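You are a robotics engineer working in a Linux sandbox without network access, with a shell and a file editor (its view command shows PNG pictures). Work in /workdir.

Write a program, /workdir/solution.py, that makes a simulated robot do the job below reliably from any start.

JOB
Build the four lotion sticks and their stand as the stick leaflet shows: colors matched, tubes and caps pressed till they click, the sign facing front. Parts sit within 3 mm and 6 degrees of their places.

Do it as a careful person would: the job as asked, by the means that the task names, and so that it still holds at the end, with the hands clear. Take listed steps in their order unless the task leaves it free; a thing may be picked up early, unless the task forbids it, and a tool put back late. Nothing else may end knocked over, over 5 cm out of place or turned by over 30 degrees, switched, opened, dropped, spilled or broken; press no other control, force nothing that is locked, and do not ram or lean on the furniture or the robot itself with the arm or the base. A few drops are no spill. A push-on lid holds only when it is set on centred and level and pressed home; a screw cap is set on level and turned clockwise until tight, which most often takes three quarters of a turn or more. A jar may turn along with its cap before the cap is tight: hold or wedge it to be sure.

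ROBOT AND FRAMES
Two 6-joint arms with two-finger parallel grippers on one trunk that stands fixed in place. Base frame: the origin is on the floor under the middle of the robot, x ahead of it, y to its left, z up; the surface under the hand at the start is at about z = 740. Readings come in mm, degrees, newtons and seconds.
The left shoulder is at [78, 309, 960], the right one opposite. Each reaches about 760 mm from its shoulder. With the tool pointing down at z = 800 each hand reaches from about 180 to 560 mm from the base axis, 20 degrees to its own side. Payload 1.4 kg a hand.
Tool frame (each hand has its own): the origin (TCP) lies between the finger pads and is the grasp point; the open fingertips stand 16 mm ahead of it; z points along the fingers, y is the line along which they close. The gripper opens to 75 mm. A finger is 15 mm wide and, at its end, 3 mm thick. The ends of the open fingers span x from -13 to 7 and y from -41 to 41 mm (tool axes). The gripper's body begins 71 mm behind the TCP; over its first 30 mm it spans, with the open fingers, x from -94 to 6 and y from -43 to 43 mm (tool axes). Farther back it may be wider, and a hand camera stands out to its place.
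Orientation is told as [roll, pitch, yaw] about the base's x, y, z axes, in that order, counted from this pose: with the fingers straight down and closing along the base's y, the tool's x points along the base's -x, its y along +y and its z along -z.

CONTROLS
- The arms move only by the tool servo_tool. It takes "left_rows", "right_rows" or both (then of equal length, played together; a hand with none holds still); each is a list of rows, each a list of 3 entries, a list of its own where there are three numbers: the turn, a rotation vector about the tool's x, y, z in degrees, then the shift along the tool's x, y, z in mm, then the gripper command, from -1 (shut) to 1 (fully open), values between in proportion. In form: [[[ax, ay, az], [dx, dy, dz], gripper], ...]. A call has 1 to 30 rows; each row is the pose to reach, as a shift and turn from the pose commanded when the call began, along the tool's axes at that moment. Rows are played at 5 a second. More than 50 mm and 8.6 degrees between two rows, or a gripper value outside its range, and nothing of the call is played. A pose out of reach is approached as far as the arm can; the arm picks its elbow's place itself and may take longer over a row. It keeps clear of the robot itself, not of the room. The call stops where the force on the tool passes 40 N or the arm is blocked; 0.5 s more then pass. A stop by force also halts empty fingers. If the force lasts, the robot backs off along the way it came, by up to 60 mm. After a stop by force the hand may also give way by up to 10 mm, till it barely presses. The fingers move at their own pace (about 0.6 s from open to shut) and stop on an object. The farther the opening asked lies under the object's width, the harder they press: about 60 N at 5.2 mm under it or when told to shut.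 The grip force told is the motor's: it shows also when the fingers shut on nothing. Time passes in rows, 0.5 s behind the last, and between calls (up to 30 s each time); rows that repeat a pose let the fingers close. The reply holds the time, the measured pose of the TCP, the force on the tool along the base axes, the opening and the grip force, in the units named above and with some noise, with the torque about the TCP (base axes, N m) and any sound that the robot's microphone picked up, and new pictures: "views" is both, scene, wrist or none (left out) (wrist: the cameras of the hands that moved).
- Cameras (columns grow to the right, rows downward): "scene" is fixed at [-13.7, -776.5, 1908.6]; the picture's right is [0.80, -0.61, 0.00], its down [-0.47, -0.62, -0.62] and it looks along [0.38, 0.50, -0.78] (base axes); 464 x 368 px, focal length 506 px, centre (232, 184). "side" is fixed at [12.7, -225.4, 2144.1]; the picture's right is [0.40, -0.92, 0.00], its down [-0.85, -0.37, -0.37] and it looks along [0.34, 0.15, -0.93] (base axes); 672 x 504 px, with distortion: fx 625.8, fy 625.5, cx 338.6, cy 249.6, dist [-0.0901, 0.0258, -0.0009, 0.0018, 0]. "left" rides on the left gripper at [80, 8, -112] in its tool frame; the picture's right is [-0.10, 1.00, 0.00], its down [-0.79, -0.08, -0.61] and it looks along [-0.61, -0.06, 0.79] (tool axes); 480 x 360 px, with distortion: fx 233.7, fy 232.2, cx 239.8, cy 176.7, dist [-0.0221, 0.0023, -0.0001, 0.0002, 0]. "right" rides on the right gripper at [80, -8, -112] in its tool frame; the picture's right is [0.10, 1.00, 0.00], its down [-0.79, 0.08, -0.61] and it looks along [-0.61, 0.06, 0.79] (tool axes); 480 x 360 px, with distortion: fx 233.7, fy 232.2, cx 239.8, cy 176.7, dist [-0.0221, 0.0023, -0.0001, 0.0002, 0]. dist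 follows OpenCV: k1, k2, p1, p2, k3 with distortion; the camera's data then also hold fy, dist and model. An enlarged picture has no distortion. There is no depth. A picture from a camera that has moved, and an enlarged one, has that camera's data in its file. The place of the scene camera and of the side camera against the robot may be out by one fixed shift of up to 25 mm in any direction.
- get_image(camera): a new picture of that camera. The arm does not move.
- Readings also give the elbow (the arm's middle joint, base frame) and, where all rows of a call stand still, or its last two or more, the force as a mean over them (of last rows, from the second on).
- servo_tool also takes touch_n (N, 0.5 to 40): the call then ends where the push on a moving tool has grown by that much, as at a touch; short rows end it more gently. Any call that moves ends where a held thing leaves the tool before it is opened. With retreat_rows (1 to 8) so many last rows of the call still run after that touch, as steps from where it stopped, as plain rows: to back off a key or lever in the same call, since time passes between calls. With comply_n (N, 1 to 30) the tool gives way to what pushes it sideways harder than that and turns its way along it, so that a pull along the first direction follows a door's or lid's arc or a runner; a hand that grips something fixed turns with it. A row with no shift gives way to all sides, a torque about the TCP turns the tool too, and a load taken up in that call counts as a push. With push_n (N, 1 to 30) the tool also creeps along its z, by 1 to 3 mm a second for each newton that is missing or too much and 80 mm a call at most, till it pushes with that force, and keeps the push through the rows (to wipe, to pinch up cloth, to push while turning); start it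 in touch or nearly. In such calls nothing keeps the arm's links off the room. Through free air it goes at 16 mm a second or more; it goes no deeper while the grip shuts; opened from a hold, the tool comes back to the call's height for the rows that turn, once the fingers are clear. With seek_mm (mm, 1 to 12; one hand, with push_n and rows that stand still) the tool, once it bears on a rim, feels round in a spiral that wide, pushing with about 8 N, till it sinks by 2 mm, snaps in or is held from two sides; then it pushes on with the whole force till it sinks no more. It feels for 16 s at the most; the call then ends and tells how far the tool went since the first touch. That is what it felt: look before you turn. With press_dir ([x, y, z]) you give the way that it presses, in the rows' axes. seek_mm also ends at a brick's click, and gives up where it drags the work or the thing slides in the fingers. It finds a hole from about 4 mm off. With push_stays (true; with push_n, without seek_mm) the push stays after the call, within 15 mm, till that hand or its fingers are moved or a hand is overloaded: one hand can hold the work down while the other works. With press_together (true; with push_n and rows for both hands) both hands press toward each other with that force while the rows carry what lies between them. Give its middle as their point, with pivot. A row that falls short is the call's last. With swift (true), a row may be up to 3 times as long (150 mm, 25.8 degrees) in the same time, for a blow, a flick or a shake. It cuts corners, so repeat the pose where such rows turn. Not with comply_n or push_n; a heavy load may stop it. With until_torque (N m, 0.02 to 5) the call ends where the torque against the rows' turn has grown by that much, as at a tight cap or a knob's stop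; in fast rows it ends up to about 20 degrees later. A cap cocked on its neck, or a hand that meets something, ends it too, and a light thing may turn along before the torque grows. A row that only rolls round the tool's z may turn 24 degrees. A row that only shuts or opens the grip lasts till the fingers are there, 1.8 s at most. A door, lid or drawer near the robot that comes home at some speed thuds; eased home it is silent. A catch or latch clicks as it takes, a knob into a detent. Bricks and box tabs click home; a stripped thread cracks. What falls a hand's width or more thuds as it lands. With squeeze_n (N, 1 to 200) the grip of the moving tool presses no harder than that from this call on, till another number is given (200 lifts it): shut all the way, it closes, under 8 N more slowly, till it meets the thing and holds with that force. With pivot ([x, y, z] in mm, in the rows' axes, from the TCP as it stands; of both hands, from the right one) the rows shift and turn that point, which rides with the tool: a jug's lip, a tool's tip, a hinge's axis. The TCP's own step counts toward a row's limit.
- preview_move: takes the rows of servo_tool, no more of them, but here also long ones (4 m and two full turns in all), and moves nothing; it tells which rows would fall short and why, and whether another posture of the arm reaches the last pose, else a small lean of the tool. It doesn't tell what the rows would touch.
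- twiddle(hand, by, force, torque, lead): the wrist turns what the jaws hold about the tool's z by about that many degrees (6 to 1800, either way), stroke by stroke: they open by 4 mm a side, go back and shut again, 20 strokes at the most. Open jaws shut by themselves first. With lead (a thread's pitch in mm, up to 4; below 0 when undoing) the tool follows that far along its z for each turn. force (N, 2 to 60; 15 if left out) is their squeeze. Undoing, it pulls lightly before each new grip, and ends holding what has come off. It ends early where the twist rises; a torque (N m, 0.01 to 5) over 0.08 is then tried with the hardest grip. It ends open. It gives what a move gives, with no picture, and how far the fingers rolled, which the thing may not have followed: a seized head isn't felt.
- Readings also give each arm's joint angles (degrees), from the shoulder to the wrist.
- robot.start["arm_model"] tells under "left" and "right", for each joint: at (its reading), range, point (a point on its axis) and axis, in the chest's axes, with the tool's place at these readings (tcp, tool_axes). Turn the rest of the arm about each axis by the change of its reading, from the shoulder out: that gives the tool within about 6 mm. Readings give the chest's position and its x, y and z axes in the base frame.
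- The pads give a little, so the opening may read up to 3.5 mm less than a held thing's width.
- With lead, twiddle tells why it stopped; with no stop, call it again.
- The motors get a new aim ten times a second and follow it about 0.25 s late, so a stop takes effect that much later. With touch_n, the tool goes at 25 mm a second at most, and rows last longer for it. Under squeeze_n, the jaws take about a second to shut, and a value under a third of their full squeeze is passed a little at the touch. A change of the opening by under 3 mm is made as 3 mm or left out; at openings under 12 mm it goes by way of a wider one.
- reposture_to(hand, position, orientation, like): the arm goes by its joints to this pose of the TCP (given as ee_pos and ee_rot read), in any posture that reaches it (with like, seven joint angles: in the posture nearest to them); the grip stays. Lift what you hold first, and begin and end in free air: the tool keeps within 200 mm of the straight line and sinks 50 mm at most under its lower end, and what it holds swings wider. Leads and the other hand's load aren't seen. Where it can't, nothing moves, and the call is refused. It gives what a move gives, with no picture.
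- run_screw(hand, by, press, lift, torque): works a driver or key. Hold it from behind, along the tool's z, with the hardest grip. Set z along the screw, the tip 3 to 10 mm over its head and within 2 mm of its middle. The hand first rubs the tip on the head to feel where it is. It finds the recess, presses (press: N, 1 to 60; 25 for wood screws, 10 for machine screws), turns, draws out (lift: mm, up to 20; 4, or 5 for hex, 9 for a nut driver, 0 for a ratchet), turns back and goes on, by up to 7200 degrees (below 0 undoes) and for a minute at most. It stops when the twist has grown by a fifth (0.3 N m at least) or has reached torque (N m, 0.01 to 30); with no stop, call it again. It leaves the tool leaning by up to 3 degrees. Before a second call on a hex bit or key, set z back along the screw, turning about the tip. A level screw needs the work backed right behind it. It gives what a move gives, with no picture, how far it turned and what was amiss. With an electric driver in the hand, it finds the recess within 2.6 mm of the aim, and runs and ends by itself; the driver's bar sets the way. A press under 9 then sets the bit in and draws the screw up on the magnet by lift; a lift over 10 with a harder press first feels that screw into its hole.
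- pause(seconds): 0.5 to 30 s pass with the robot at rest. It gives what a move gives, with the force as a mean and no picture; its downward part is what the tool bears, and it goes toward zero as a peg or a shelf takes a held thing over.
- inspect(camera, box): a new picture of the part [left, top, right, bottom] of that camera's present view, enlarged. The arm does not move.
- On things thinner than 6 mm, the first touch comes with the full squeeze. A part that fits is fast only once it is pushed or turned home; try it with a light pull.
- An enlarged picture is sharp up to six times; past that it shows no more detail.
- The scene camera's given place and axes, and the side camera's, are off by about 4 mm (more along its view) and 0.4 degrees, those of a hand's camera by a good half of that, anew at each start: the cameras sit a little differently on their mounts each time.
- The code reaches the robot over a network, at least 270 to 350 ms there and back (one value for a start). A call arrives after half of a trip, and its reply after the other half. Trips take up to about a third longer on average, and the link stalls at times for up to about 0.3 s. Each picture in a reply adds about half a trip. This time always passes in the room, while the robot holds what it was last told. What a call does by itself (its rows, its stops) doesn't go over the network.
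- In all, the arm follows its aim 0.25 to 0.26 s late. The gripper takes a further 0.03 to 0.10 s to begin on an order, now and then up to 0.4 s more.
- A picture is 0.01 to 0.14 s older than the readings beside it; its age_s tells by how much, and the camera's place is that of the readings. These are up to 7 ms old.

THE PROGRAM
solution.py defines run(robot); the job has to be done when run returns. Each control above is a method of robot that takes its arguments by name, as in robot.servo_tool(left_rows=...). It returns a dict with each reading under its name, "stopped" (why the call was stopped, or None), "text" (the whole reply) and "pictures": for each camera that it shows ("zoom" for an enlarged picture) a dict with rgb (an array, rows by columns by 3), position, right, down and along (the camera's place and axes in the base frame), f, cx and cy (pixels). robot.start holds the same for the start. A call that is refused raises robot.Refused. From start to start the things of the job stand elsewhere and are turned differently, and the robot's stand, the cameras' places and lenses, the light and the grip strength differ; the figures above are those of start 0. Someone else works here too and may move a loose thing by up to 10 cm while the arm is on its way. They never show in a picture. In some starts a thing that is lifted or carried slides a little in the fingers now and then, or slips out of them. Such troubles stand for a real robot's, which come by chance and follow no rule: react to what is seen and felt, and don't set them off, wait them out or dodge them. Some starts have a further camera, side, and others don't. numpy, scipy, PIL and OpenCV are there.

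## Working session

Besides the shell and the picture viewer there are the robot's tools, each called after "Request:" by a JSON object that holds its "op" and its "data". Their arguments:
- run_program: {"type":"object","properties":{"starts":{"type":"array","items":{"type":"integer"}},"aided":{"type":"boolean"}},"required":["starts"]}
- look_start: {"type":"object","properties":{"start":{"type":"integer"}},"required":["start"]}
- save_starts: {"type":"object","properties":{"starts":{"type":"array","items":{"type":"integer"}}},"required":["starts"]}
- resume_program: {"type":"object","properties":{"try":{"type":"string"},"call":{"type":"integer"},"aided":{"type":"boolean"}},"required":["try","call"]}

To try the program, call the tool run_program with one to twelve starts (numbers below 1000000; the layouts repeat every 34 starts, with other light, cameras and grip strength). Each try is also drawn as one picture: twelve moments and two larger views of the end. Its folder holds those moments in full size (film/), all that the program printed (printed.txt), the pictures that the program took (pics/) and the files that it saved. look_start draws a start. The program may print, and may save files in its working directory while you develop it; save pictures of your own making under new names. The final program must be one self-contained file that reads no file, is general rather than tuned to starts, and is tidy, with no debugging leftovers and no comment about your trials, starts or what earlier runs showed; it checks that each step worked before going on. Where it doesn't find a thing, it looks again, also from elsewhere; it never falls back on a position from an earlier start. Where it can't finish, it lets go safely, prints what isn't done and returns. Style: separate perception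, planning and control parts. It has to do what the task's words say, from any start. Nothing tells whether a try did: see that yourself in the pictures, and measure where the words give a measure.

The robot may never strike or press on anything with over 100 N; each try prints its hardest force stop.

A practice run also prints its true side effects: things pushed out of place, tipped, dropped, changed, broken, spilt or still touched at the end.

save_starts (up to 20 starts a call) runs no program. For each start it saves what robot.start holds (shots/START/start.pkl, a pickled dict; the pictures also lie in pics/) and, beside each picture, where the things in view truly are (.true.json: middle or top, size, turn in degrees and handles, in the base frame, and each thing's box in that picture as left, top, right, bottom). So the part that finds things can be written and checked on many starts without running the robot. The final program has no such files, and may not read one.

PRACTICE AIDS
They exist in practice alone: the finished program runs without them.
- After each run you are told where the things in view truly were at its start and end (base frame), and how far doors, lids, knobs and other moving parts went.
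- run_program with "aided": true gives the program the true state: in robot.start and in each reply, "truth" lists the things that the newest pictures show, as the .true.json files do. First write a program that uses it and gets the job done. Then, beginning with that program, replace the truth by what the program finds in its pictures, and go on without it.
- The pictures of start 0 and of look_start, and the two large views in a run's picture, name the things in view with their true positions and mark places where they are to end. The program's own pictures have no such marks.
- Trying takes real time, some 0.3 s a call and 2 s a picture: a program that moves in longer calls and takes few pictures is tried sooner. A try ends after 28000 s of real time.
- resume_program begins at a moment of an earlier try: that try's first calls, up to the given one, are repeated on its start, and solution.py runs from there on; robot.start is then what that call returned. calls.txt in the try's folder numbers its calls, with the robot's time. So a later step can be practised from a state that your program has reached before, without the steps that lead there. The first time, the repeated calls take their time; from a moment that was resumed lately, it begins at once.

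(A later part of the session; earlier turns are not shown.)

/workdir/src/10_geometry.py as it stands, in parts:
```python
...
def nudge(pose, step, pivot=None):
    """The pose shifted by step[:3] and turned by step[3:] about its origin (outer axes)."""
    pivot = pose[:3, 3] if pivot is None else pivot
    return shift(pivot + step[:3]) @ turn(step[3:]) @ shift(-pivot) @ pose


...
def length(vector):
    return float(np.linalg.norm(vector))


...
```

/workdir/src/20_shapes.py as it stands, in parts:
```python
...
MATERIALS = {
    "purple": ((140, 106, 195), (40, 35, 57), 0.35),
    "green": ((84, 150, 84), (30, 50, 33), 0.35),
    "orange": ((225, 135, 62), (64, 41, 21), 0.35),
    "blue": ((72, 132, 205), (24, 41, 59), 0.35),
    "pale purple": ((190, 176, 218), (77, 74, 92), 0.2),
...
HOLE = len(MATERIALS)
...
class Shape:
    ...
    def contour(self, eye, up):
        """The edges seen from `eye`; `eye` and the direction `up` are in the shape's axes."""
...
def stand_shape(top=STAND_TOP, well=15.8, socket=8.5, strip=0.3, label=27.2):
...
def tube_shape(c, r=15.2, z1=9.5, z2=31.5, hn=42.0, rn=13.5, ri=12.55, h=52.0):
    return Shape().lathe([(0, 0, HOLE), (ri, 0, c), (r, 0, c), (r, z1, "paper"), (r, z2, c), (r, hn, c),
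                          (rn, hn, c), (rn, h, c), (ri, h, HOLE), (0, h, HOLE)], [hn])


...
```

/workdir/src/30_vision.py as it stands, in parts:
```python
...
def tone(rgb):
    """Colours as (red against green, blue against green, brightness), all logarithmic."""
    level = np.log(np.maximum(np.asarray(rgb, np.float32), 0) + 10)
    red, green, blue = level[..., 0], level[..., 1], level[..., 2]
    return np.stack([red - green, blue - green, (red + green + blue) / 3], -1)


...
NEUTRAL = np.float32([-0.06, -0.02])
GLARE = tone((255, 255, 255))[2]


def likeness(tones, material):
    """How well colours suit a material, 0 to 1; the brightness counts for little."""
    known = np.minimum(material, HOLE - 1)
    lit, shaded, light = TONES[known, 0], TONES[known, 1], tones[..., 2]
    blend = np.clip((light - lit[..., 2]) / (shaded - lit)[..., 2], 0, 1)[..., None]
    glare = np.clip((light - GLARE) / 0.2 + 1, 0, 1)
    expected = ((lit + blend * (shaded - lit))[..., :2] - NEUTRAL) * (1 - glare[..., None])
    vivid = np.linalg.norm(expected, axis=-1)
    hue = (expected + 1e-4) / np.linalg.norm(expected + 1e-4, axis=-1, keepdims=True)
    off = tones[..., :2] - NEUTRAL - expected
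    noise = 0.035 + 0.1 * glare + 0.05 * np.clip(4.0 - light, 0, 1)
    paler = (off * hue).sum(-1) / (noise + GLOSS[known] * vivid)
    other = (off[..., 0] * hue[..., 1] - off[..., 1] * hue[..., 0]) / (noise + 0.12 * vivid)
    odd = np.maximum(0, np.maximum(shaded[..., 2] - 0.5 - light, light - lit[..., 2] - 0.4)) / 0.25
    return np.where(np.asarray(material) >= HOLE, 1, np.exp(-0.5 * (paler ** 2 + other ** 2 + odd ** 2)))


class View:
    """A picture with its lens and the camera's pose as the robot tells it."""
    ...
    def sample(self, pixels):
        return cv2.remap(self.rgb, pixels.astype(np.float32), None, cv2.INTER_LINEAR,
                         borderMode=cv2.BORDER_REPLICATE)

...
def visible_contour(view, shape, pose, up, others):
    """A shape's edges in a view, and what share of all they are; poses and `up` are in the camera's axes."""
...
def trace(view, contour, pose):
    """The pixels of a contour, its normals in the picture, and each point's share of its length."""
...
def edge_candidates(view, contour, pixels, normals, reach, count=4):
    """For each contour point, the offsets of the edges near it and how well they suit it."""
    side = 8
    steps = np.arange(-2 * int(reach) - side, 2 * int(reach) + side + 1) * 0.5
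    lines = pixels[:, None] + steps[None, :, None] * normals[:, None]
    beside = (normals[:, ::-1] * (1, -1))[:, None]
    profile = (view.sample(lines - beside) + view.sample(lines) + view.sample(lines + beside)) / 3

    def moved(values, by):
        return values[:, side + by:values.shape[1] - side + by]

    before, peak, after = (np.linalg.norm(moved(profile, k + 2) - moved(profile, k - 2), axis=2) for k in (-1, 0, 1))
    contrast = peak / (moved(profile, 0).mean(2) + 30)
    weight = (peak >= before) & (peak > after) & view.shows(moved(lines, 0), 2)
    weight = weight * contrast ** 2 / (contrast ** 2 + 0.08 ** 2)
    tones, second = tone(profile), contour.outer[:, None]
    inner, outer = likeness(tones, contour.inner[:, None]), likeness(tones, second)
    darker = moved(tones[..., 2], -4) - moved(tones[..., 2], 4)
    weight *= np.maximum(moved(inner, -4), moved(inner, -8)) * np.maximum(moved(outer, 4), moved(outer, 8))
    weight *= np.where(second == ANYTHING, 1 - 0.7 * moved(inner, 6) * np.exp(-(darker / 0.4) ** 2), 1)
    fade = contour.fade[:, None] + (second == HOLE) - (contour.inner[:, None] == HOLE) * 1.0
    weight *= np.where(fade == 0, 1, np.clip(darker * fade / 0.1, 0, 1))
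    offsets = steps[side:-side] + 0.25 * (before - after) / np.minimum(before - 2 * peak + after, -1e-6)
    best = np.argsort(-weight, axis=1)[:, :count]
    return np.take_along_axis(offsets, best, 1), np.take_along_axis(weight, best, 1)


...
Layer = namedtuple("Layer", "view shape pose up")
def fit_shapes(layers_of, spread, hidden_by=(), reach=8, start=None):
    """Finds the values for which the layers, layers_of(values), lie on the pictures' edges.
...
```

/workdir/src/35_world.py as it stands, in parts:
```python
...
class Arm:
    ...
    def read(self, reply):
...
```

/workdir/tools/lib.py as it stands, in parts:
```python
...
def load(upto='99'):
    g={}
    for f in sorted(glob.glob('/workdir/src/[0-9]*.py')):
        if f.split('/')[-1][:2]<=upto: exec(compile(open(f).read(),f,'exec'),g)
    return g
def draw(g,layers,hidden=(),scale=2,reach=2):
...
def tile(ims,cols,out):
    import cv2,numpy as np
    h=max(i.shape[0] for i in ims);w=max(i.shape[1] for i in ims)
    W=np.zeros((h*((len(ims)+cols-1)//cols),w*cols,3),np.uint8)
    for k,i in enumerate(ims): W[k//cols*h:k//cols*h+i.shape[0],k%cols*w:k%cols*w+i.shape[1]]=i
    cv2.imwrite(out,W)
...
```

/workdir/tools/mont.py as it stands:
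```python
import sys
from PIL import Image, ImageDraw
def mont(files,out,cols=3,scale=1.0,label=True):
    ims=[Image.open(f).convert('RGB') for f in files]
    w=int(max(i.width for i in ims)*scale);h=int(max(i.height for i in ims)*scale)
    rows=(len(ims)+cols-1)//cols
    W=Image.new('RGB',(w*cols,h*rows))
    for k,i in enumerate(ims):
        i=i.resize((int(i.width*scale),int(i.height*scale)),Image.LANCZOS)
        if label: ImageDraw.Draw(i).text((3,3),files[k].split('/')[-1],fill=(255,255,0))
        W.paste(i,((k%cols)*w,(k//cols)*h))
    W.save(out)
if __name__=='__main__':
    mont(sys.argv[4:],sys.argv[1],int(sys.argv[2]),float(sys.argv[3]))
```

View /workdir/runs/008_start6/film.png

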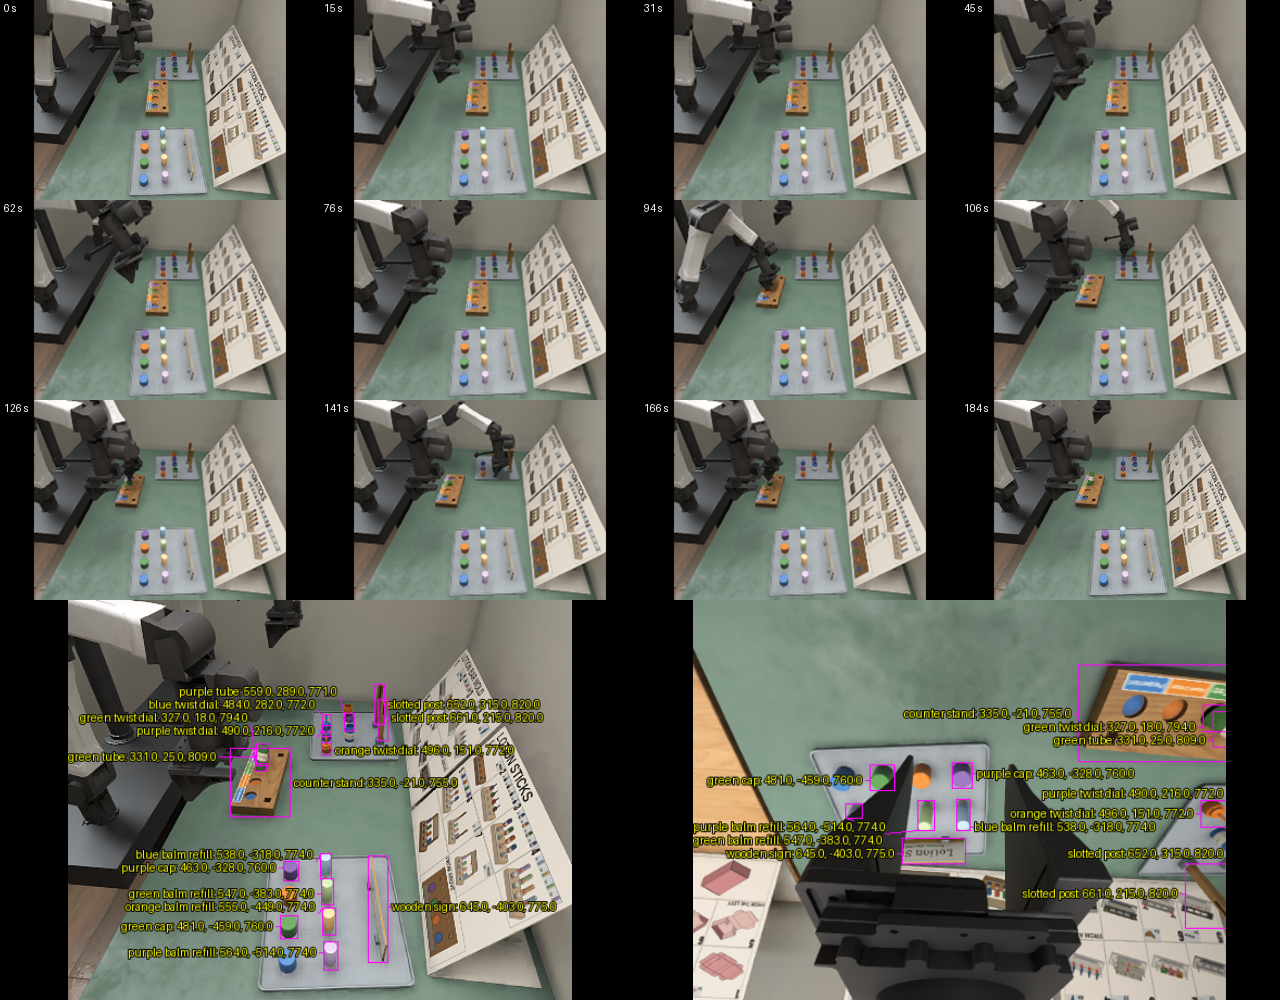

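```bash
cd /workdir && ls runs/008_start6/fit | tail -12 && python3 tools/mont.py /tmp/m.png 4 0.7 runs/008_start6/fit/00{81,83,84,85,86,87,88,89,90,91,92}.jpg; tail -42 runs/008_start6/dev.txt | cut -c1-260
```

```text
0087.jpg
0087.pkl
0088.jpg
0088.pkl
0089.jpg
0089.pkl
0090.jpg
0090.pkl
0091.jpg
0091.pkl
0092.jpg
0092.pkl
[98 153s]   servo l n=11 last=[ 226.2 -178.9 -100.1]  -> [313.5   1.4 869.8] F [ 3.1 -2.7  0.4] w 29.1 16.4 
[99 0s]   fit77 stand:0.99/0.83 purple dial:0.94/1.00 green dial:0.77/0.79 orange dial:0.91/1.00 purple tube:0.89/0.37 blue tube:0.73/1.00 purple refill:0.89/1.00 green refill:0.91/1.00 orange refill:0.90/1.00 blue refill:0.88/1.00 purple cap:0.93/1.00 green c
[99 0s]   fit78 stand:0.99/0.83 purple dial:0.94/1.00 green dial:0.77/0.79 orange dial:0.91/1.00 purple tube:0.89/0.37 blue tube:0.73/1.00 purple refill:0.89/1.00 green refill:0.91/1.00 orange refill:0.91/1.00 blue refill:0.88/1.00 purple cap:0.93/1.00 green c
[99 0s] full True
[100 0s]   fit79 green tube:0.62/0.83 | [ 0.1 -0.   0.1 -0.  -0.1  0. ] []
[100 0s]   fit80 green dial:0.61/0.78 stand:0.98/0.51 | [-0.3  0.3 -0.8  0.  -0.1  0. ] [ 0.1 -0.  -0.4  0.1  0.3  0. ]
[100 0s] target True miss [-1.6 -3.  42.4] lean 1.0
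[101 157s]   servo l n=4 last=[10.   5.3 35.8]  -> [315.4   6.9 830.6] F [0.1 0.9 1.1] w 29.1 16.9 
[102 0s]   fit81 stand:0.98/0.86 purple dial:0.93/1.00 green dial:0.41/0.42 orange dial:0.92/1.00 blue tube:0.71/1.00 purple refill:0.81/1.00 green refill:0.90/1.00 orange refill:0.90/1.00 blue refill:0.92/1.00 purple cap:0.94/1.00 green cap:0.77/0.28 orange c
[102 0s]   fit82 stand:0.98/0.86 purple dial:0.93/1.00 orange dial:0.92/1.00 blue tube:0.71/1.00 purple refill:0.81/1.00 green refill:0.90/1.00 orange refill:0.90/1.00 blue refill:0.92/1.00 purple cap:0.94/1.00 green cap:0.77/0.28 orange cap:0.93/0.87 first po
[102 0s] full True
[103 0s]   fit83 green tube:0.49/0.84 | [-0.  -0.   0.   0.1  0.1 -0. ] []
[103 0s]   fit84 green dial:0.34/0.43 stand:1.00/0.31 | [ 0.1  0.1 -0.2  0.  -0.  -0. ] [ 0.1 -0.   0.1  0.   0.1 -0. ]
[103 0s] target False miss [1.6 2.2 7.4] lean 0.5
[104 161s]   servo l n=1 last=[ 1.4 -2.5  2.3]  -> [313.8   4.6 828.2] F [ 0.  -0.1 -0.2] w 29.1 16.9 
[104 161s] settled miss [ 0.1 -0.4  4.9]
[104 161s] SAVED tube_hover after call 104
[105 163s]   servo l n=9 last=[ 7.4  1.3 24. ] {'touch_n': 4} -> [313.4   5.1 820.5] F [-0.2  0.8 -1.4] w 29.1 16.8 stopped in row 5 (left hand): the force on the tool changed by as much as was asked; the commanded pose now lies on the row's line, as far along
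[106 0s]   fit85 green tube:0.53/0.84 | [-0.1 -0.  -0.1  0.4  0.4 -0.1] []
[106 0s] hold True [ 5.3  1.6 36.6] [  -0.2 -163.8    0.2] world [318.3   5.4 783.8] lean 0.8
[107 165s]   servo l n=5 last=[0. 0. 0.] {'push_n': 5, 'press_dir': [0.2724106758823184, 0.013210003121797159, 0.9620903904950204]} -> [312.5   4.4 816.6] F [-0.8  1.2  4.3] w 29.1 16.6 
[108 0s]   fit86 green tube:0.52/0.84 | [-0.  0.  0. -0.  0.  0.] []
[108 0s] hold True [ 5.3  1.6 36.6] [  -0.2 -163.8    0.2] world [317.5   4.6 779.9] lean 0.8
[109 168s]   servo l n=5 last=[0. 0. 0.] {'push_n': 10, 'press_dir': [0.2723223478784559, 0.013330145372124081, 0.9621137386350553]} -> [312.5   4.3 816.1] F [-0.   0.  11.9] w 29.1 16.4 
[110 0s]   fit87 green tube:0.52/0.84 | [-0.  0.  0.  0.  0. -0.] []
[110 0s] hold True [ 5.3  1.5 36.6] [  -0.2 -163.8    0.1] world [317.5   4.5 779.4] lean 0.8
[111 171s]   servo l n=5 last=[0. 0. 0.] {'push_n': 15, 'press_dir': [0.2723338660838944, 0.01334276719917546, 0.9621103034201786]} -> [312.9   4.3 814.4] F [-0.9  1.  14.8] w 29.1 16.8  heard: snap
[112 0s]   fit88 green tube:0.49/0.84 | [-0.2 -0.1 -0.1 -0.2  0.4  0.1] []
[112 0s] hold False [ 5.3  1.5 36.6] [  -0.2 -163.8    0.1] world [317.9   4.5 777.7] lean 0.8
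[113 173s]   servo l n=5 last=[0. 0. 0.] {'push_n': 20, 'press_dir': [0.27395820648470887, 0.013513635418380587, 0.9616466517164508]} -> [313.5   4.1 812.6] F [-2.   1.8 19.5] w 29.1 16.8 
[114 0s]   fit89 green tube:0.50/0.82 | [-0.4 -0.1 -1.4 -0.4  0.7  0.1] []
[114 0s] hold False [ 5.3  1.5 36.6] [  -0.2 -163.8    0.1] world [318.6   4.2 775.9] lean 0.8
[115 176s]   servo l n=5 last=[0. 0. 0.] {'push_n': 28, 'press_dir': [0.2753392205233565, 0.013769594121702965, 0.9612485172520759]} -> [315.2   3.5 801. ] F [-1.8  2.  19.7] w 29.1 15.9 
[116 0s]   fit90 green tube:0.21/0.69 | [ 0.7 -0.2 -0.6 -0.4  2.7  0.1] []
[116 0s] hold False [ 5.3  1.5 36.6] [  -0.2 -163.8    0.1] world [320.5   3.7 764.4] lean 0.5
[117 178s]   servo l n=2 last=[0. 0. 0.] {'squeeze_n': 200} -> [314.1   4.6 794.9] F [0.  0.1 6.3] w 45.1 0.1 
[118 180s]   servo l n=5 last=[-13.3  -2.1 -43.2]  -> [313.2   5.5 835.9] F [ 0.8 -0.9 -1.7] w 45.1 0.1 
[119 0s]   fit91 green tube:0.20/0.74 stand:0.96/0.39 green dial:0.03/0.23 | [ 0.8  0.6 -1.1  0.2 -0.1  0.1] [ 0.1  0.5  2.4 -0.1 -0.1  0. ]
[119 0s]   fit92 green tube:0.17/0.86 stand:0.96/0.39 | [ 0.7  0.7 -1.1  0.2 -0.1  0.1] [ 0.2  0.5  2.4 -0.2 -0.2  0. ]
[119 0s] False green tube on stand [-26.8 -10.4  24.3] lean 0.5 yaw 79.1
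[120 184s]   servo l n=11 last=[  39.9  334.7 -199.5]  -> [ 300.5  350.1 1003.7] F [2.2 0.3 0.7] w 45.1 0.0 
[120 184s] SAVED tube after call 120
```

View /tmp/m.png

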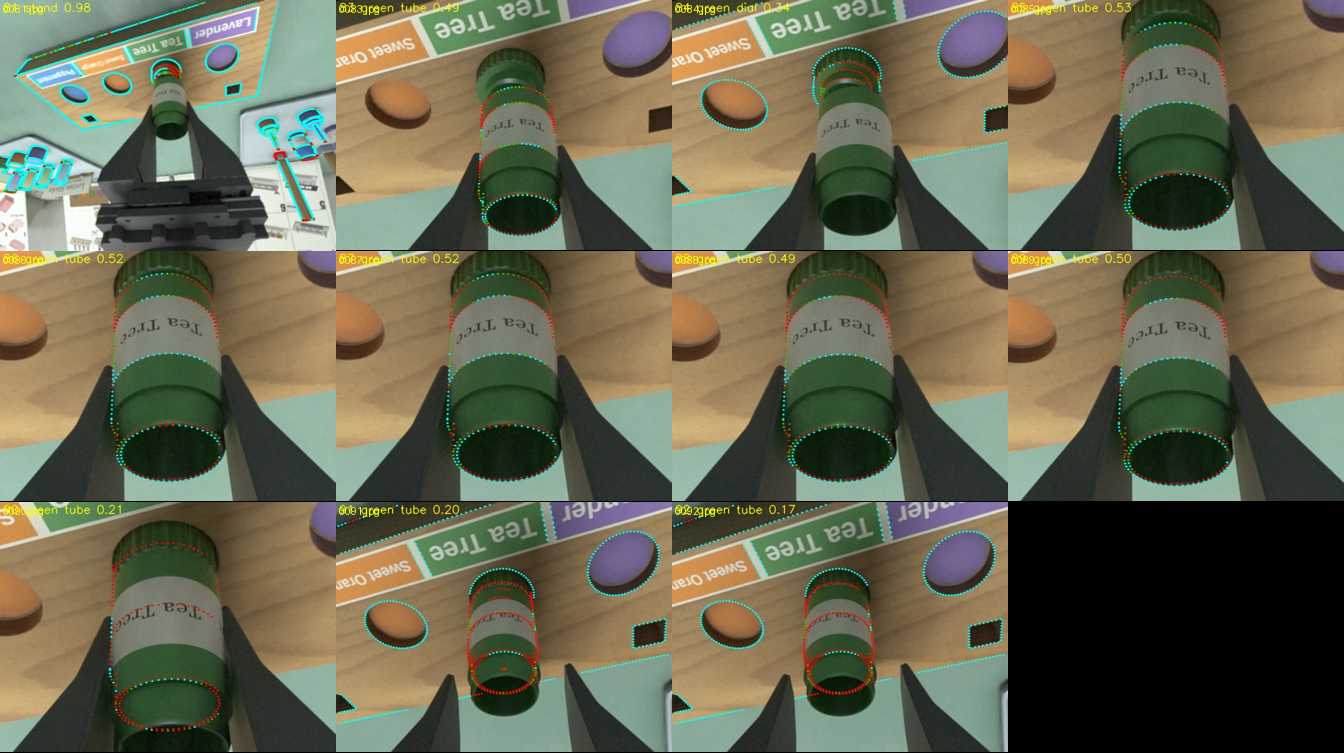

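```bash
cd /workdir && cat > /tmp/a.py <<'E'
import sys;sys.path.insert(0,'tools')
from lib import *
import numpy as np
g=load('35');globals().update(g);np.set_printoptions(precision=2,suppress=True)
ims=[]
for n in (79,85,80,84):
    d=pickle.load(open(f'runs/008_start6/fit/{n:04d}.pkl','rb'))
    v=View(d['pic'],d['gain']);nm=d['names'][0];S={'tube':tube_shape,'dial':dial_shape}[nm.split()[1]]('green')
    hid=[] if 'tube' in nm else [(tube_shape('green'),p) for k,p in d['hidden'] if k=='green tube'][:1]+[(stand_shape(),d['poses'][1])]
    r=fit_shapes(lambda x:[Layer(v,S,nudge(d['poses'][0],x),d['up'])],[5,5,5,5,5,5],hid,8)
    print(n,nm,r.values,r.support,np.sqrt(np.diag(r.covariance)),d['poses'][0][:3,3])
    im=draw(g,[Layer(v,S,nudge(d['poses'][0],r.values),d['up'])],hid,scale=2)
    ims.append((255*(im[:,230:730]/255)**.7).astype(np.uint8))
tile(ims,4,'/tmp/m.png')
E
python3 /tmp/a.py
```

```text
79 green tube [ 0.03  0.01 -0.02 -0.03  0.02  0.02] [0.65] [0.15 0.14 0.32 0.3  4.03 2.96] [  1.   -34.95 162.37]
85 green tube [ 0.09  0.01 -0.11 -0.01  0.05  0.07] [0.51] [0.14 0.1  0.23 0.24 4.05 2.94] [  0.73 -34.97 162.23]
80 green dial [-0.04 -0.13 -0.55  1.21 -0.08 -0.03] [0.62] [0.22 0.45 1.58 1.25 3.97 3.08] [  1.69 -86.98 202.18]
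84 green dial [ 0.19  0.42  0.06 -0.86  0.38  0.47] [0.35] [0.38 0.85 1.54 2.15 4.04 3.23] [ -2.38 -60.08 179.11]
```

View /tmp/m.png

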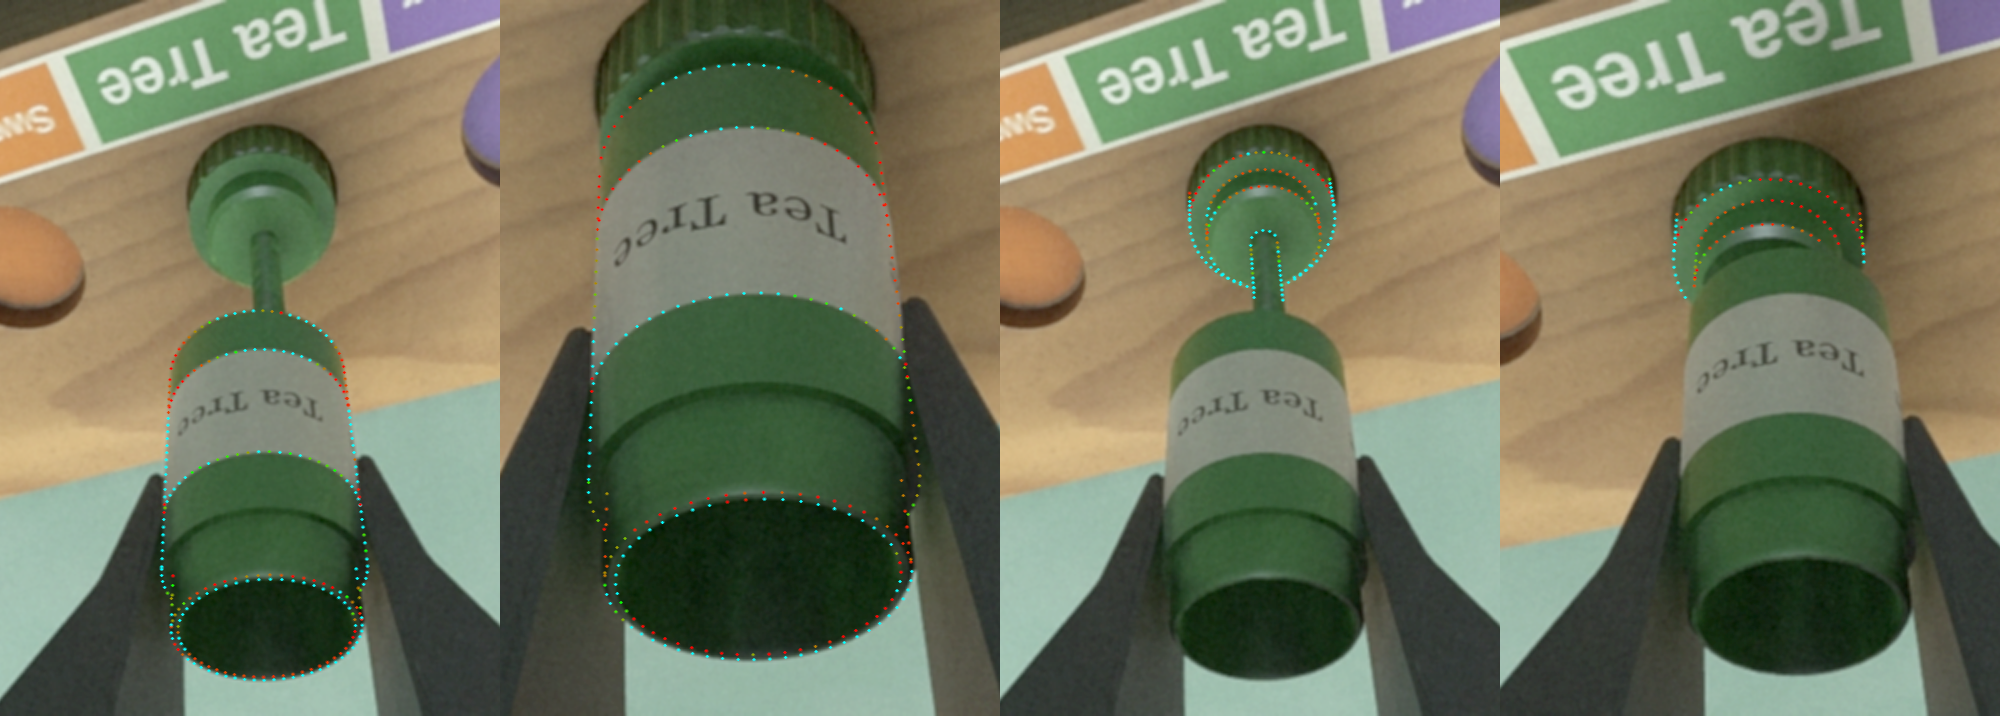

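```bash
cd /workdir && cat > /tmp/a.py <<'E'
import sys;sys.path.insert(0,'tools')
from lib import *
import numpy as np
g=load('35');globals().update(g);np.set_printoptions(precision=2,suppress=True,linewidth=200)
names=list(MATERIALS)+['HOLE','ANY']
for n in (85,84):
    d=pickle.load(open(f'runs/008_start6/fit/{n:04d}.pkl','rb'))
    v=View(d['pic'],d['gain']);nm=d['names'][0];S={'tube':tube_shape,'dial':dial_shape}[nm.split()[1]]('green')
    hid=[] if 'tube' in nm else [(tube_shape('green'),p) for k,p in d['hidden'] if k=='green tube'][:1]+[(stand_shape(),d['poses'][1])]
    c=visible_contour(v,S,d['poses'][0],d['up'],hid)[0];px,nn,sh=trace(v,c,d['poses'][0]);o,w=edge_candidates(v,c,px,nn,2);s=(w*np.exp(-.5*o**2)).max(1)
    bad=np.flatnonzero(s<.12)[::9]
    print(n,v.focal,d['gain'])
    for i in bad:
        prof=v.sample((px[i]+np.array([-6,-3,-1,1,3,6])[:,None]*nn[i])[None])[0]
        print(f'r{length(c.points[i,:2]):.1f} z{c.points[i,2]:.0f}',names[c.inner[i]],names[c.outer[i]],c.fade[i],o[i,0].round(1),w[i,0].round(2),' '.join('%d,%d,%d'%tuple(p) for p in prof),likeness(tone(prof[:2]),c.inner[i]),likeness(tone(prof[-2:]),c.outer[i]))
E
python3 /tmp/a.py
```

```text
85 [746.8 746.8] [0.97 1.03 1.03]
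r15.2 z0 green ANY 0.0 -0.9 0.0 47,56,28 51,58,28 60,61,31 70,64,36 73,59,35 73,58,35 [0. 0.] [1. 1.]
r15.2 z0 green ANY 0.0 1.1 0.13 30,50,24 27,47,21 29,48,21 19,37,15 10,29,8 12,33,11 [0.17 0.12] [1. 1.]
r15.2 z10 green paper 0.0 1.9 0.0 81,63,38 82,68,44 102,96,77 105,101,86 99,97,82 99,97,84 [0. 0.] [0.24 0.38]
r15.2 z10 green paper 0.0 -0.2 0.09 33,54,27 31,52,24 43,59,35 88,93,77 94,95,81 95,97,82 [0.23 0.14] [0.52 0.5 ]
r15.2 z32 paper green 0.0 -0.2 0.09 95,91,76 100,99,80 90,94,75 47,64,39 38,61,34 34,60,32 [0.08 0.11] [0.56 0.61]
r13.5 z52 green green -1.0 1.3 0.06 5,10,4 5,12,3 5,15,4 12,20,11 23,29,21 7,20,5 [0.08 0.07] [0.43 0.08]
r13.5 z52 green green -1.0 -2.3 0.0 31,61,30 41,68,42 51,75,53 42,59,42 17,30,16 6,15,4 [0.41 0.97] [0.81 0.11]
r13.5 z52 green green -1.0 1.3 0.13 26,32,22 19,23,13 8,15,5 13,24,13 25,37,22 19,37,15 [0.31 0.24] [0.55 0.2 ]
r12.6 z52 green HOLE 0.0 -10947050.0 0.0 122,159,139 58,76,64 21,33,22 7,19,6 6,19,6 7,21,7 [0.19 0.28] [1. 1.]
r12.6 z52 green HOLE 0.0 -9.7 0.0 126,160,143 76,98,84 20,32,20 9,21,8 7,19,6 8,20,6 [0.15 0.23] [1. 1.]
r15.2 z2 green ANY 0.0 -1.0 0.01 66,71,48 54,62,31 66,69,37 77,71,42 73,58,35 74,57,36 [0.04 0.  ] [1. 1.]
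r15.2 z7 green ANY 0.0 -1.1 0.02 111,108,92 113,110,91 114,101,74 114,92,59 112,89,57 111,88,58 [0.03 0.03] [1. 1.]
r15.2 z21 paper ANY 0.0 1.7 0.12 101,98,80 98,94,78 98,93,79 91,86,74 56,46,34 33,28,20 [0.08 0.08] [1. 1.]
r15.2 z41 green ANY 0.0 0.6 0.13 9,15,7 14,17,12 15,18,13 16,22,13 14,23,10 15,23,13 [0.29 0.26] [1. 1.]
r13.5 z50 green ANY 0.0 2.0 0.31 22,34,19 10,21,8 7,17,7 9,17,9 21,28,18 20,26,16 [0.65 0.36] [1. 1.]
84 [535.6 535.6] [0.97 1.03 1.03]
r15.0 z16 green green -1.0 651153.5 0.0 69,54,33 62,51,32 45,44,24 31,45,23 26,46,22 23,42,20 [0. 0.] [0.37 0.34]
r15.0 z16 green green -1.0 -3.9 0.0 26,40,17 26,43,20 30,50,27 22,44,18 22,47,18 20,48,17 [0.04 0.19] [0.09 0.05]
r15.0 z16 green green -1.0 -0.7 0.0 37,38,16 38,44,18 43,60,29 59,91,54 56,92,53 53,89,51 [0. 0.] [0.85 0.92]
r11.5 z16 green green 1.0 -5.4 0.0 19,44,15 18,41,14 20,43,16 21,43,15 19,41,13 20,44,17 [0.05 0.06] [0.03 0.08]
r11.5 z16 green green 1.0 0.3 0.07 45,80,43 46,81,46 47,79,46 26,56,24 21,51,19 21,51,20 [0.77 0.9 ] [0.06 0.07]
r11.5 z22 green green -1.0 -0.0 0.09 19,44,15 21,45,18 24,46,19 38,60,37 39,61,39 32,53,30 [0.05 0.1 ] [0.91 0.64]
r11.5 z22 green green -1.0 -0.2 0.04 29,61,24 30,63,25 31,63,28 41,70,39 40,68,38 29,54,28 [0.04 0.05] [0.76 0.47]
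```

```bash
cd /workdir && python3 - <<'E'
import re
p='src/30_vision.py';s=open(p).read()
s=s.replace('''GLARE = tone((255, 255, 255))[2]


def likeness(tones, material):
    """How well colours suit a material, 0 to 1; the brightness counts for little."""''','''GLARE = tone((255, 255, 255))[2]
WARM = np.float32([0.4, -0.92])


def likeness(tones, material, bounce=0.0):
    """How well colours suit a material, 0 to 1; the brightness counts for little.

    `bounce` is how far light thrown back by wood may tint the shaded sides.
    """''')
s=s.replace('''    off = tones[..., :2] - NEUTRAL - expected
''','''    off = tones[..., :2] - NEUTRAL - expected
    off = off - np.clip(off @ WARM, 0, bounce * np.minimum(1, 2 * blend[..., 0]))[..., None] * WARM
''')
s=s.replace("inner, outer = likeness(tones, contour.inner[:, None]), likeness(tones, second)","inner, outer = likeness(tones, contour.inner[:, None], BOUNCE), likeness(tones, second, BOUNCE)")
s=s.replace("WARM = np.float32([0.4, -0.92])\n","WARM, BOUNCE = np.float32([0.4, -0.92]), 0.3\n")
open(p,'w').write(s)
p='src/20_shapes.py';s=open(p).read()
s=s.replace("(rn, hn, c), (rn, h, c), (ri, h, HOLE), (0, h, HOLE)], [hn])","(rn, hn, c), (rn, h, c), (ri, h, HOLE), (0, h, HOLE)], [hn, h])")
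open(p,'w').write(s)
E
cat > /tmp/a.py <<'E'
import sys;sys.path.insert(0,'tools')
from lib import *
import numpy as np
g=load('35');globals().update(g);np.set_printoptions(precision=2,suppress=True,linewidth=200)
def shp(n):
    k=n.split()[-1]
    return g[k+'_shape'](*([n.split()[0]] if k in('dial','tube','refill','cap') else []))
rng=np.random.default_rng(0)
for f in sorted(glob.glob('runs/008_start6/fit/*.pkl'))[::1]:
    d=pickle.load(open(f,'rb'));nm=d['names'][0]
    if int(f[-8:-4])<56 and int(f[-8:-4])%5 or nm=='stand': continue
    v=View(d['pic'],d['gain']);S=shp(nm)
    hid=[(shp(k),p) for k,p in d['hidden'] if k]+[(shp(k),p) for k,p in zip(d['names'][1:],d['poses'][1:])]
    out=[]
    for b in(0,.2,.35):
        g['BOUNCE']=b
        r=fit_shapes(lambda x:[Layer(v,S,nudge(d['poses'][0],x),d['up'])],[1,1,1,1,1,1],hid,4)
        r2=[fit_shapes(lambda x:[Layer(v,S,nudge(d['poses'][0],x+o),d['up'])],[.7,.7,.7,1,1,1],hid,4).support[0] for o in (np.r_[5,0,0,0,0,0],np.r_[0,5,0,0,0,0],np.r_[d['up']*6,0,0,0])]
        out.append(f'{r.support[0]:.2f} {np.array(r2)}')
    print(f[-8:-4],nm,*out)
E
python3 /tmp/a.py
```

```text
0010 purple dial 0.89 [0.19 0.32 0.42] 0.87 [0.18 0.31 0.41] 0.87 [0.18 0.31 0.41]
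0015 purple tube 0.71 [0.13 0.21 0.22] 0.69 [0.13 0.16 0.22] 0.69 [0.13 0.16 0.21]
0020 blue tube 0.71 [0.16 0.24 0.23] 0.72 [0.17 0.24 0.24] 0.72 [0.18 0.24 0.24]
0025 first post 0.72 [0.16 0.68 0.67] 0.72 [0.16 0.68 0.68] 0.72 [0.16 0.68 0.68]
0040 orange cap 0.72 [0.1  0.28 0.29] 0.72 [0.1  0.28 0.29] 0.72 [0.1  0.28 0.29]
0045 blue refill 0.81 [0.15 0.41 0.49] 0.81 [0.16 0.41 0.53] 0.81 [0.16 0.41 0.53]
0050 sign 0.48 [0.47 0.23 0.3 ] 0.48 [0.48 0.22 0.31] 0.48 [0.48 0.22 0.3 ]
0056 sign 0.33 [0.25 0.22 0.26] 0.31 [0.25 0.23 0.25] 0.31 [0.25 0.23 0.25]
0057 sign 0.39 [0.38 0.34 0.3 ] 0.39 [0.38 0.34 0.3 ] 0.39 [0.38 0.34 0.3 ]
0058 sign 0.34 [0.26 0.33 0.31] 0.33 [0.27 0.32 0.32] 0.33 [0.27 0.32 0.32]
0059 sign 0.32 [0.4  0.39 0.38] 0.33 [0.4  0.4  0.39] 0.33 [0.4  0.4  0.39]
0060 sign 0.33 [0.18 0.3  0.26] 0.34 [0.18 0.33 0.27] 0.34 [0.18 0.33 0.27]
0064 green dial 0.64 [0.15 0.24 0.27] 0.70 [0.17 0.26 0.3 ] 0.69 [0.18 0.26 0.3 ]
0065 green dial 0.58 [0.2  0.22 0.26] 0.64 [0.21 0.24 0.26] 0.63 [0.21 0.23 0.26]
0067 green dial 0.55 [0.16 0.28 0.32] 0.74 [0.19 0.36 0.37] 0.73 [0.18 0.36 0.37]
0070 green dial 0.42 [0.14 0.27 0.25] 0.68 [0.2  0.37 0.35] 0.72 [0.2  0.34 0.36]
0072 green dial 0.46 [0.12 0.21 0.19] 0.63 [0.17 0.26 0.27] 0.66 [0.16 0.29 0.36]
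0073 green dial 0.44 [0.13 0.2  0.19] 0.64 [0.16 0.29 0.28] 0.67 [0.16 0.31 0.33]
0074 green dial 0.59 [0.11 0.22 0.28] 0.76 [0.13 0.27 0.36] 0.77 [0.14 0.27 0.42]
0075 green tube 0.87 [0.1  0.22 0.24] 0.87 [0.11 0.22 0.24] 0.87 [0.11 0.22 0.24]
0076 green tube 0.82 [0.11 0.18 0.23] 0.83 [0.12 0.19 0.25] 0.83 [0.12 0.19 0.25]
0079 green tube 0.73 [0.13 0.22 0.27] 0.84 [0.16 0.23 0.31] 0.85 [0.15 0.23 0.31]
0080 green dial 0.62 [0.13 0.24 0.26] 0.80 [0.2  0.27 0.38] 0.82 [0.18 0.28 0.45]
0083 green tube 0.54 [0.12 0.15 0.18] 0.79 [0.15 0.21 0.26] 0.82 [0.16 0.21 0.27]
0084 green dial 0.35 [0.04 0.2  0.2 ] 0.54 [0.12 0.35 0.39] 0.55 [0.13 0.35 0.43]
0085 green tube 0.57 [0.12 0.14 0.17] 0.76 [0.15 0.2  0.22] 0.78 [0.16 0.2  0.23]
0086 green tube 0.56 [0.11 0.15 0.17] 0.77 [0.15 0.19 0.23] 0.80 [0.16 0.19 0.24]
0087 green tube 0.55 [0.13 0.14 0.16] 0.77 [0.17 0.2  0.24] 0.81 [0.17 0.21 0.26]
0088 green tube 0.50 [0.11 0.16 0.17] 0.68 [0.14 0.19 0.21] 0.73 [0.15 0.2  0.22]
0089 green tube 0.52 [0.12 0.15 0.17] 0.69 [0.15 0.22 0.22] 0.72 [0.16 0.23 0.23]
0090 green tube 0.23 [0.15 0.27 0.22] 0.29 [0.18 0.35 0.35] 0.32 [0.18 0.38 0.38]
0091 green tube 0.21 [0.08 0.23 0.21] 0.39 [0.12 0.4  0.4 ] 0.38 [0.12 0.44 0.46]
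0092 green tube 0.17 [0.07 0.22 0.21] 0.31 [0.11 0.4  0.41] 0.37 [0.11 0.45 0.47]
```

```bash
cd /workdir && sed -i 's/np.float32(\[0.4, -0.92\]), 0.3/np.float32([0.4, -0.92]), 0.25/' src/30_vision.py && grep -n "sign\|post" runs/008_start6/dev.txt | cut -c1-110 | head -28; python3 tools/mont.py /tmp/m.png 3 1 runs/008_start6/fit/00{23,27,48,50,52,57}.jpg
```

```text
25:[18 0s]   fit22 first post:0.79/1.00 | [ 0.1  0.3  0.  -0.   0.  -0.1] [ 1.7  0.4 -0.1  0.1 -0.   1.6]
26:[18 0s]   fit23 first post:0.60/1.00 | [ 0.3  1.2  0.  -0.   0.  -0.4] [ 1.4 -1.2 -0.   0.1 -0.  16.1]
27:[18 0s]   fit24 first post:0.79/1.00 | [-0.2 -0.5  0.1 -0.   0.   0.3] [  2.7   1.8  -0.2   0.1  -0.  -12.9
28:[18 0s]   fit25 first post:0.72/1.00 | [ 0.6  0.8  0.  -0.   0.  -0.3] [-3.9 -0.4 -0.   0.  -0.  10.7]
29:[19 0s]   fit26 second post:0.76/1.00 | [ 0.6  0.6 -0.1 -0.1  0.  -0.1] [-3.8 -1.3  0.7  0.1 -0.   5.2]
30:[19 0s]   fit27 second post:0.63/1.00 | [ 0.3 -0.  -0.1 -0.  -0.   0.1] [-3.6 -0.   0.1  0.1  0.  -5.8]
31:[19 0s]   fit28 second post:0.82/1.00 | [ 0.1  1.8  0.  -0.  -0.  -0.5] [ 1.4 -3.3 -0.7  0.1 -0.  17.7]
32:[19 0s]   fit29 second post:0.81/1.00 | [-0.3 -1.   0.  -0.1 -0.   0.4] [  0.5   4.8  -0.8   0.1   0.  -23.
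34:[21 0s]   fit30 stand:0.98/0.26 orange dial:0.84/0.58 purple tube:0.57/1.00 orange tube:0.57/1.00 blue tube
54:[39 0s]   fit46 sign:0.43/0.82 | [-1.5  0.1 -0.7 -0.1 -0.1 -0. ] [15.6 12.7  1.4  0.   0.1 -1.1]
55:[39 0s]   fit47 sign:0.41/0.74 | [-1.   0.4 -0.2 -0.  -0.  -0. ] [18.2 -2.8  0.6  0.   0.  -0.1]
56:[39 0s]   fit48 sign:0.32/0.68 | [-1. -0. -0.  0. -0. -0.] [22.4  1.3 -0.  -0.   0.   1.6]
57:[39 0s]   fit49 sign:0.30/0.67 | [-1.   0.2 -0.1 -0.  -0.  -0. ] [22.7 -2.4  0.1  0.   0.   1.2]
58:[40 0s]   fit50 sign:0.39/0.68 | [-1.1  0.8 -0.3 -0.  -0.1  0. ] [ 20.6 -18.    0.5  -0.    0.   -0.3]
59:[40 0s]   fit51 sign:0.27/0.50 | [-0.7  0.3  0.   0.   0.   0. ] [ 22.7 -10.1  -0.   -0.   -0.    0.5]
62:[43 0s]   fit53 sign:0.36/0.76 | [-2.   0.4 -0.   0.   0.  -0.2] [27.2 -2.5  0.   0.   0.   4.1]
64:[45 0s]   fit54 stand:0.98/0.40 purple refill:0.88/1.00 green refill:0.84/1.00 orange refill:0.83/1.00 blue
67:[49 0s]   fit56 sign:0.30/0.32 | [ 1.4  0.4  0.   0.  -0.   0.1] [-26.3 -14.2  -0.    0.    0.   -1.1]
68:[49 0s]   fit57 sign:0.38/0.32 | [ 1.5 -0.1  0.   0.  -0.   0.1] [-28.1  -2.2  -0.   -0.    0.   -4.2]
69:[49 0s]   fit58 sign:0.32/0.34 | [ 1.1  0.2  0.   0.  -0.   0. ] [-21.6  -7.1  -0.    0.    0.   -1.1]
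70:[50 0s]   fit59 sign:0.30/0.82 | [ 0.7 -1.3  0.1 -0.  -0.   0. ] [-16.1  35.2  -0.1   0.    0.   -1.2]
71:[50 0s]   fit60 sign:0.24/0.52 | [ 6.2 -1.5  0.  -0.  -0.   0.5] [-87.6  20.7  -0.   -0.    0.    7.5]
73:[51 76s] [('left tray', array([567., 251., 740.])), ('right tray', array([ 555., -418.,  740.])), ('sign', 
76:[53 0s]   fit61 stand:0.94/0.96 orange dial:0.69/0.34 green tube:0.72/1.00 first post:0.82/0.50 | [ 1.6 -1.
86:[63 0s]   fit62 stand:0.94/0.96 purple dial:0.95/1.00 orange dial:0.00/0.00 purple tube:0.72/0.82 green tub
103:[74 0s]   fit66 stand:0.98/0.90 purple dial:0.93/1.00 orange dial:0.89/1.00 green tube:0.72/1.00 blue tube
109:[77 0s]   fit69 stand:0.97/0.89 purple dial:0.95/1.00 orange dial:0.91/1.00 green tube:0.75/1.00 blue tube
143:[99 0s]   fit77 stand:0.99/0.83 purple dial:0.94/1.00 green dial:0.77/0.79 orange dial:0.91/1.00 purple tu
```

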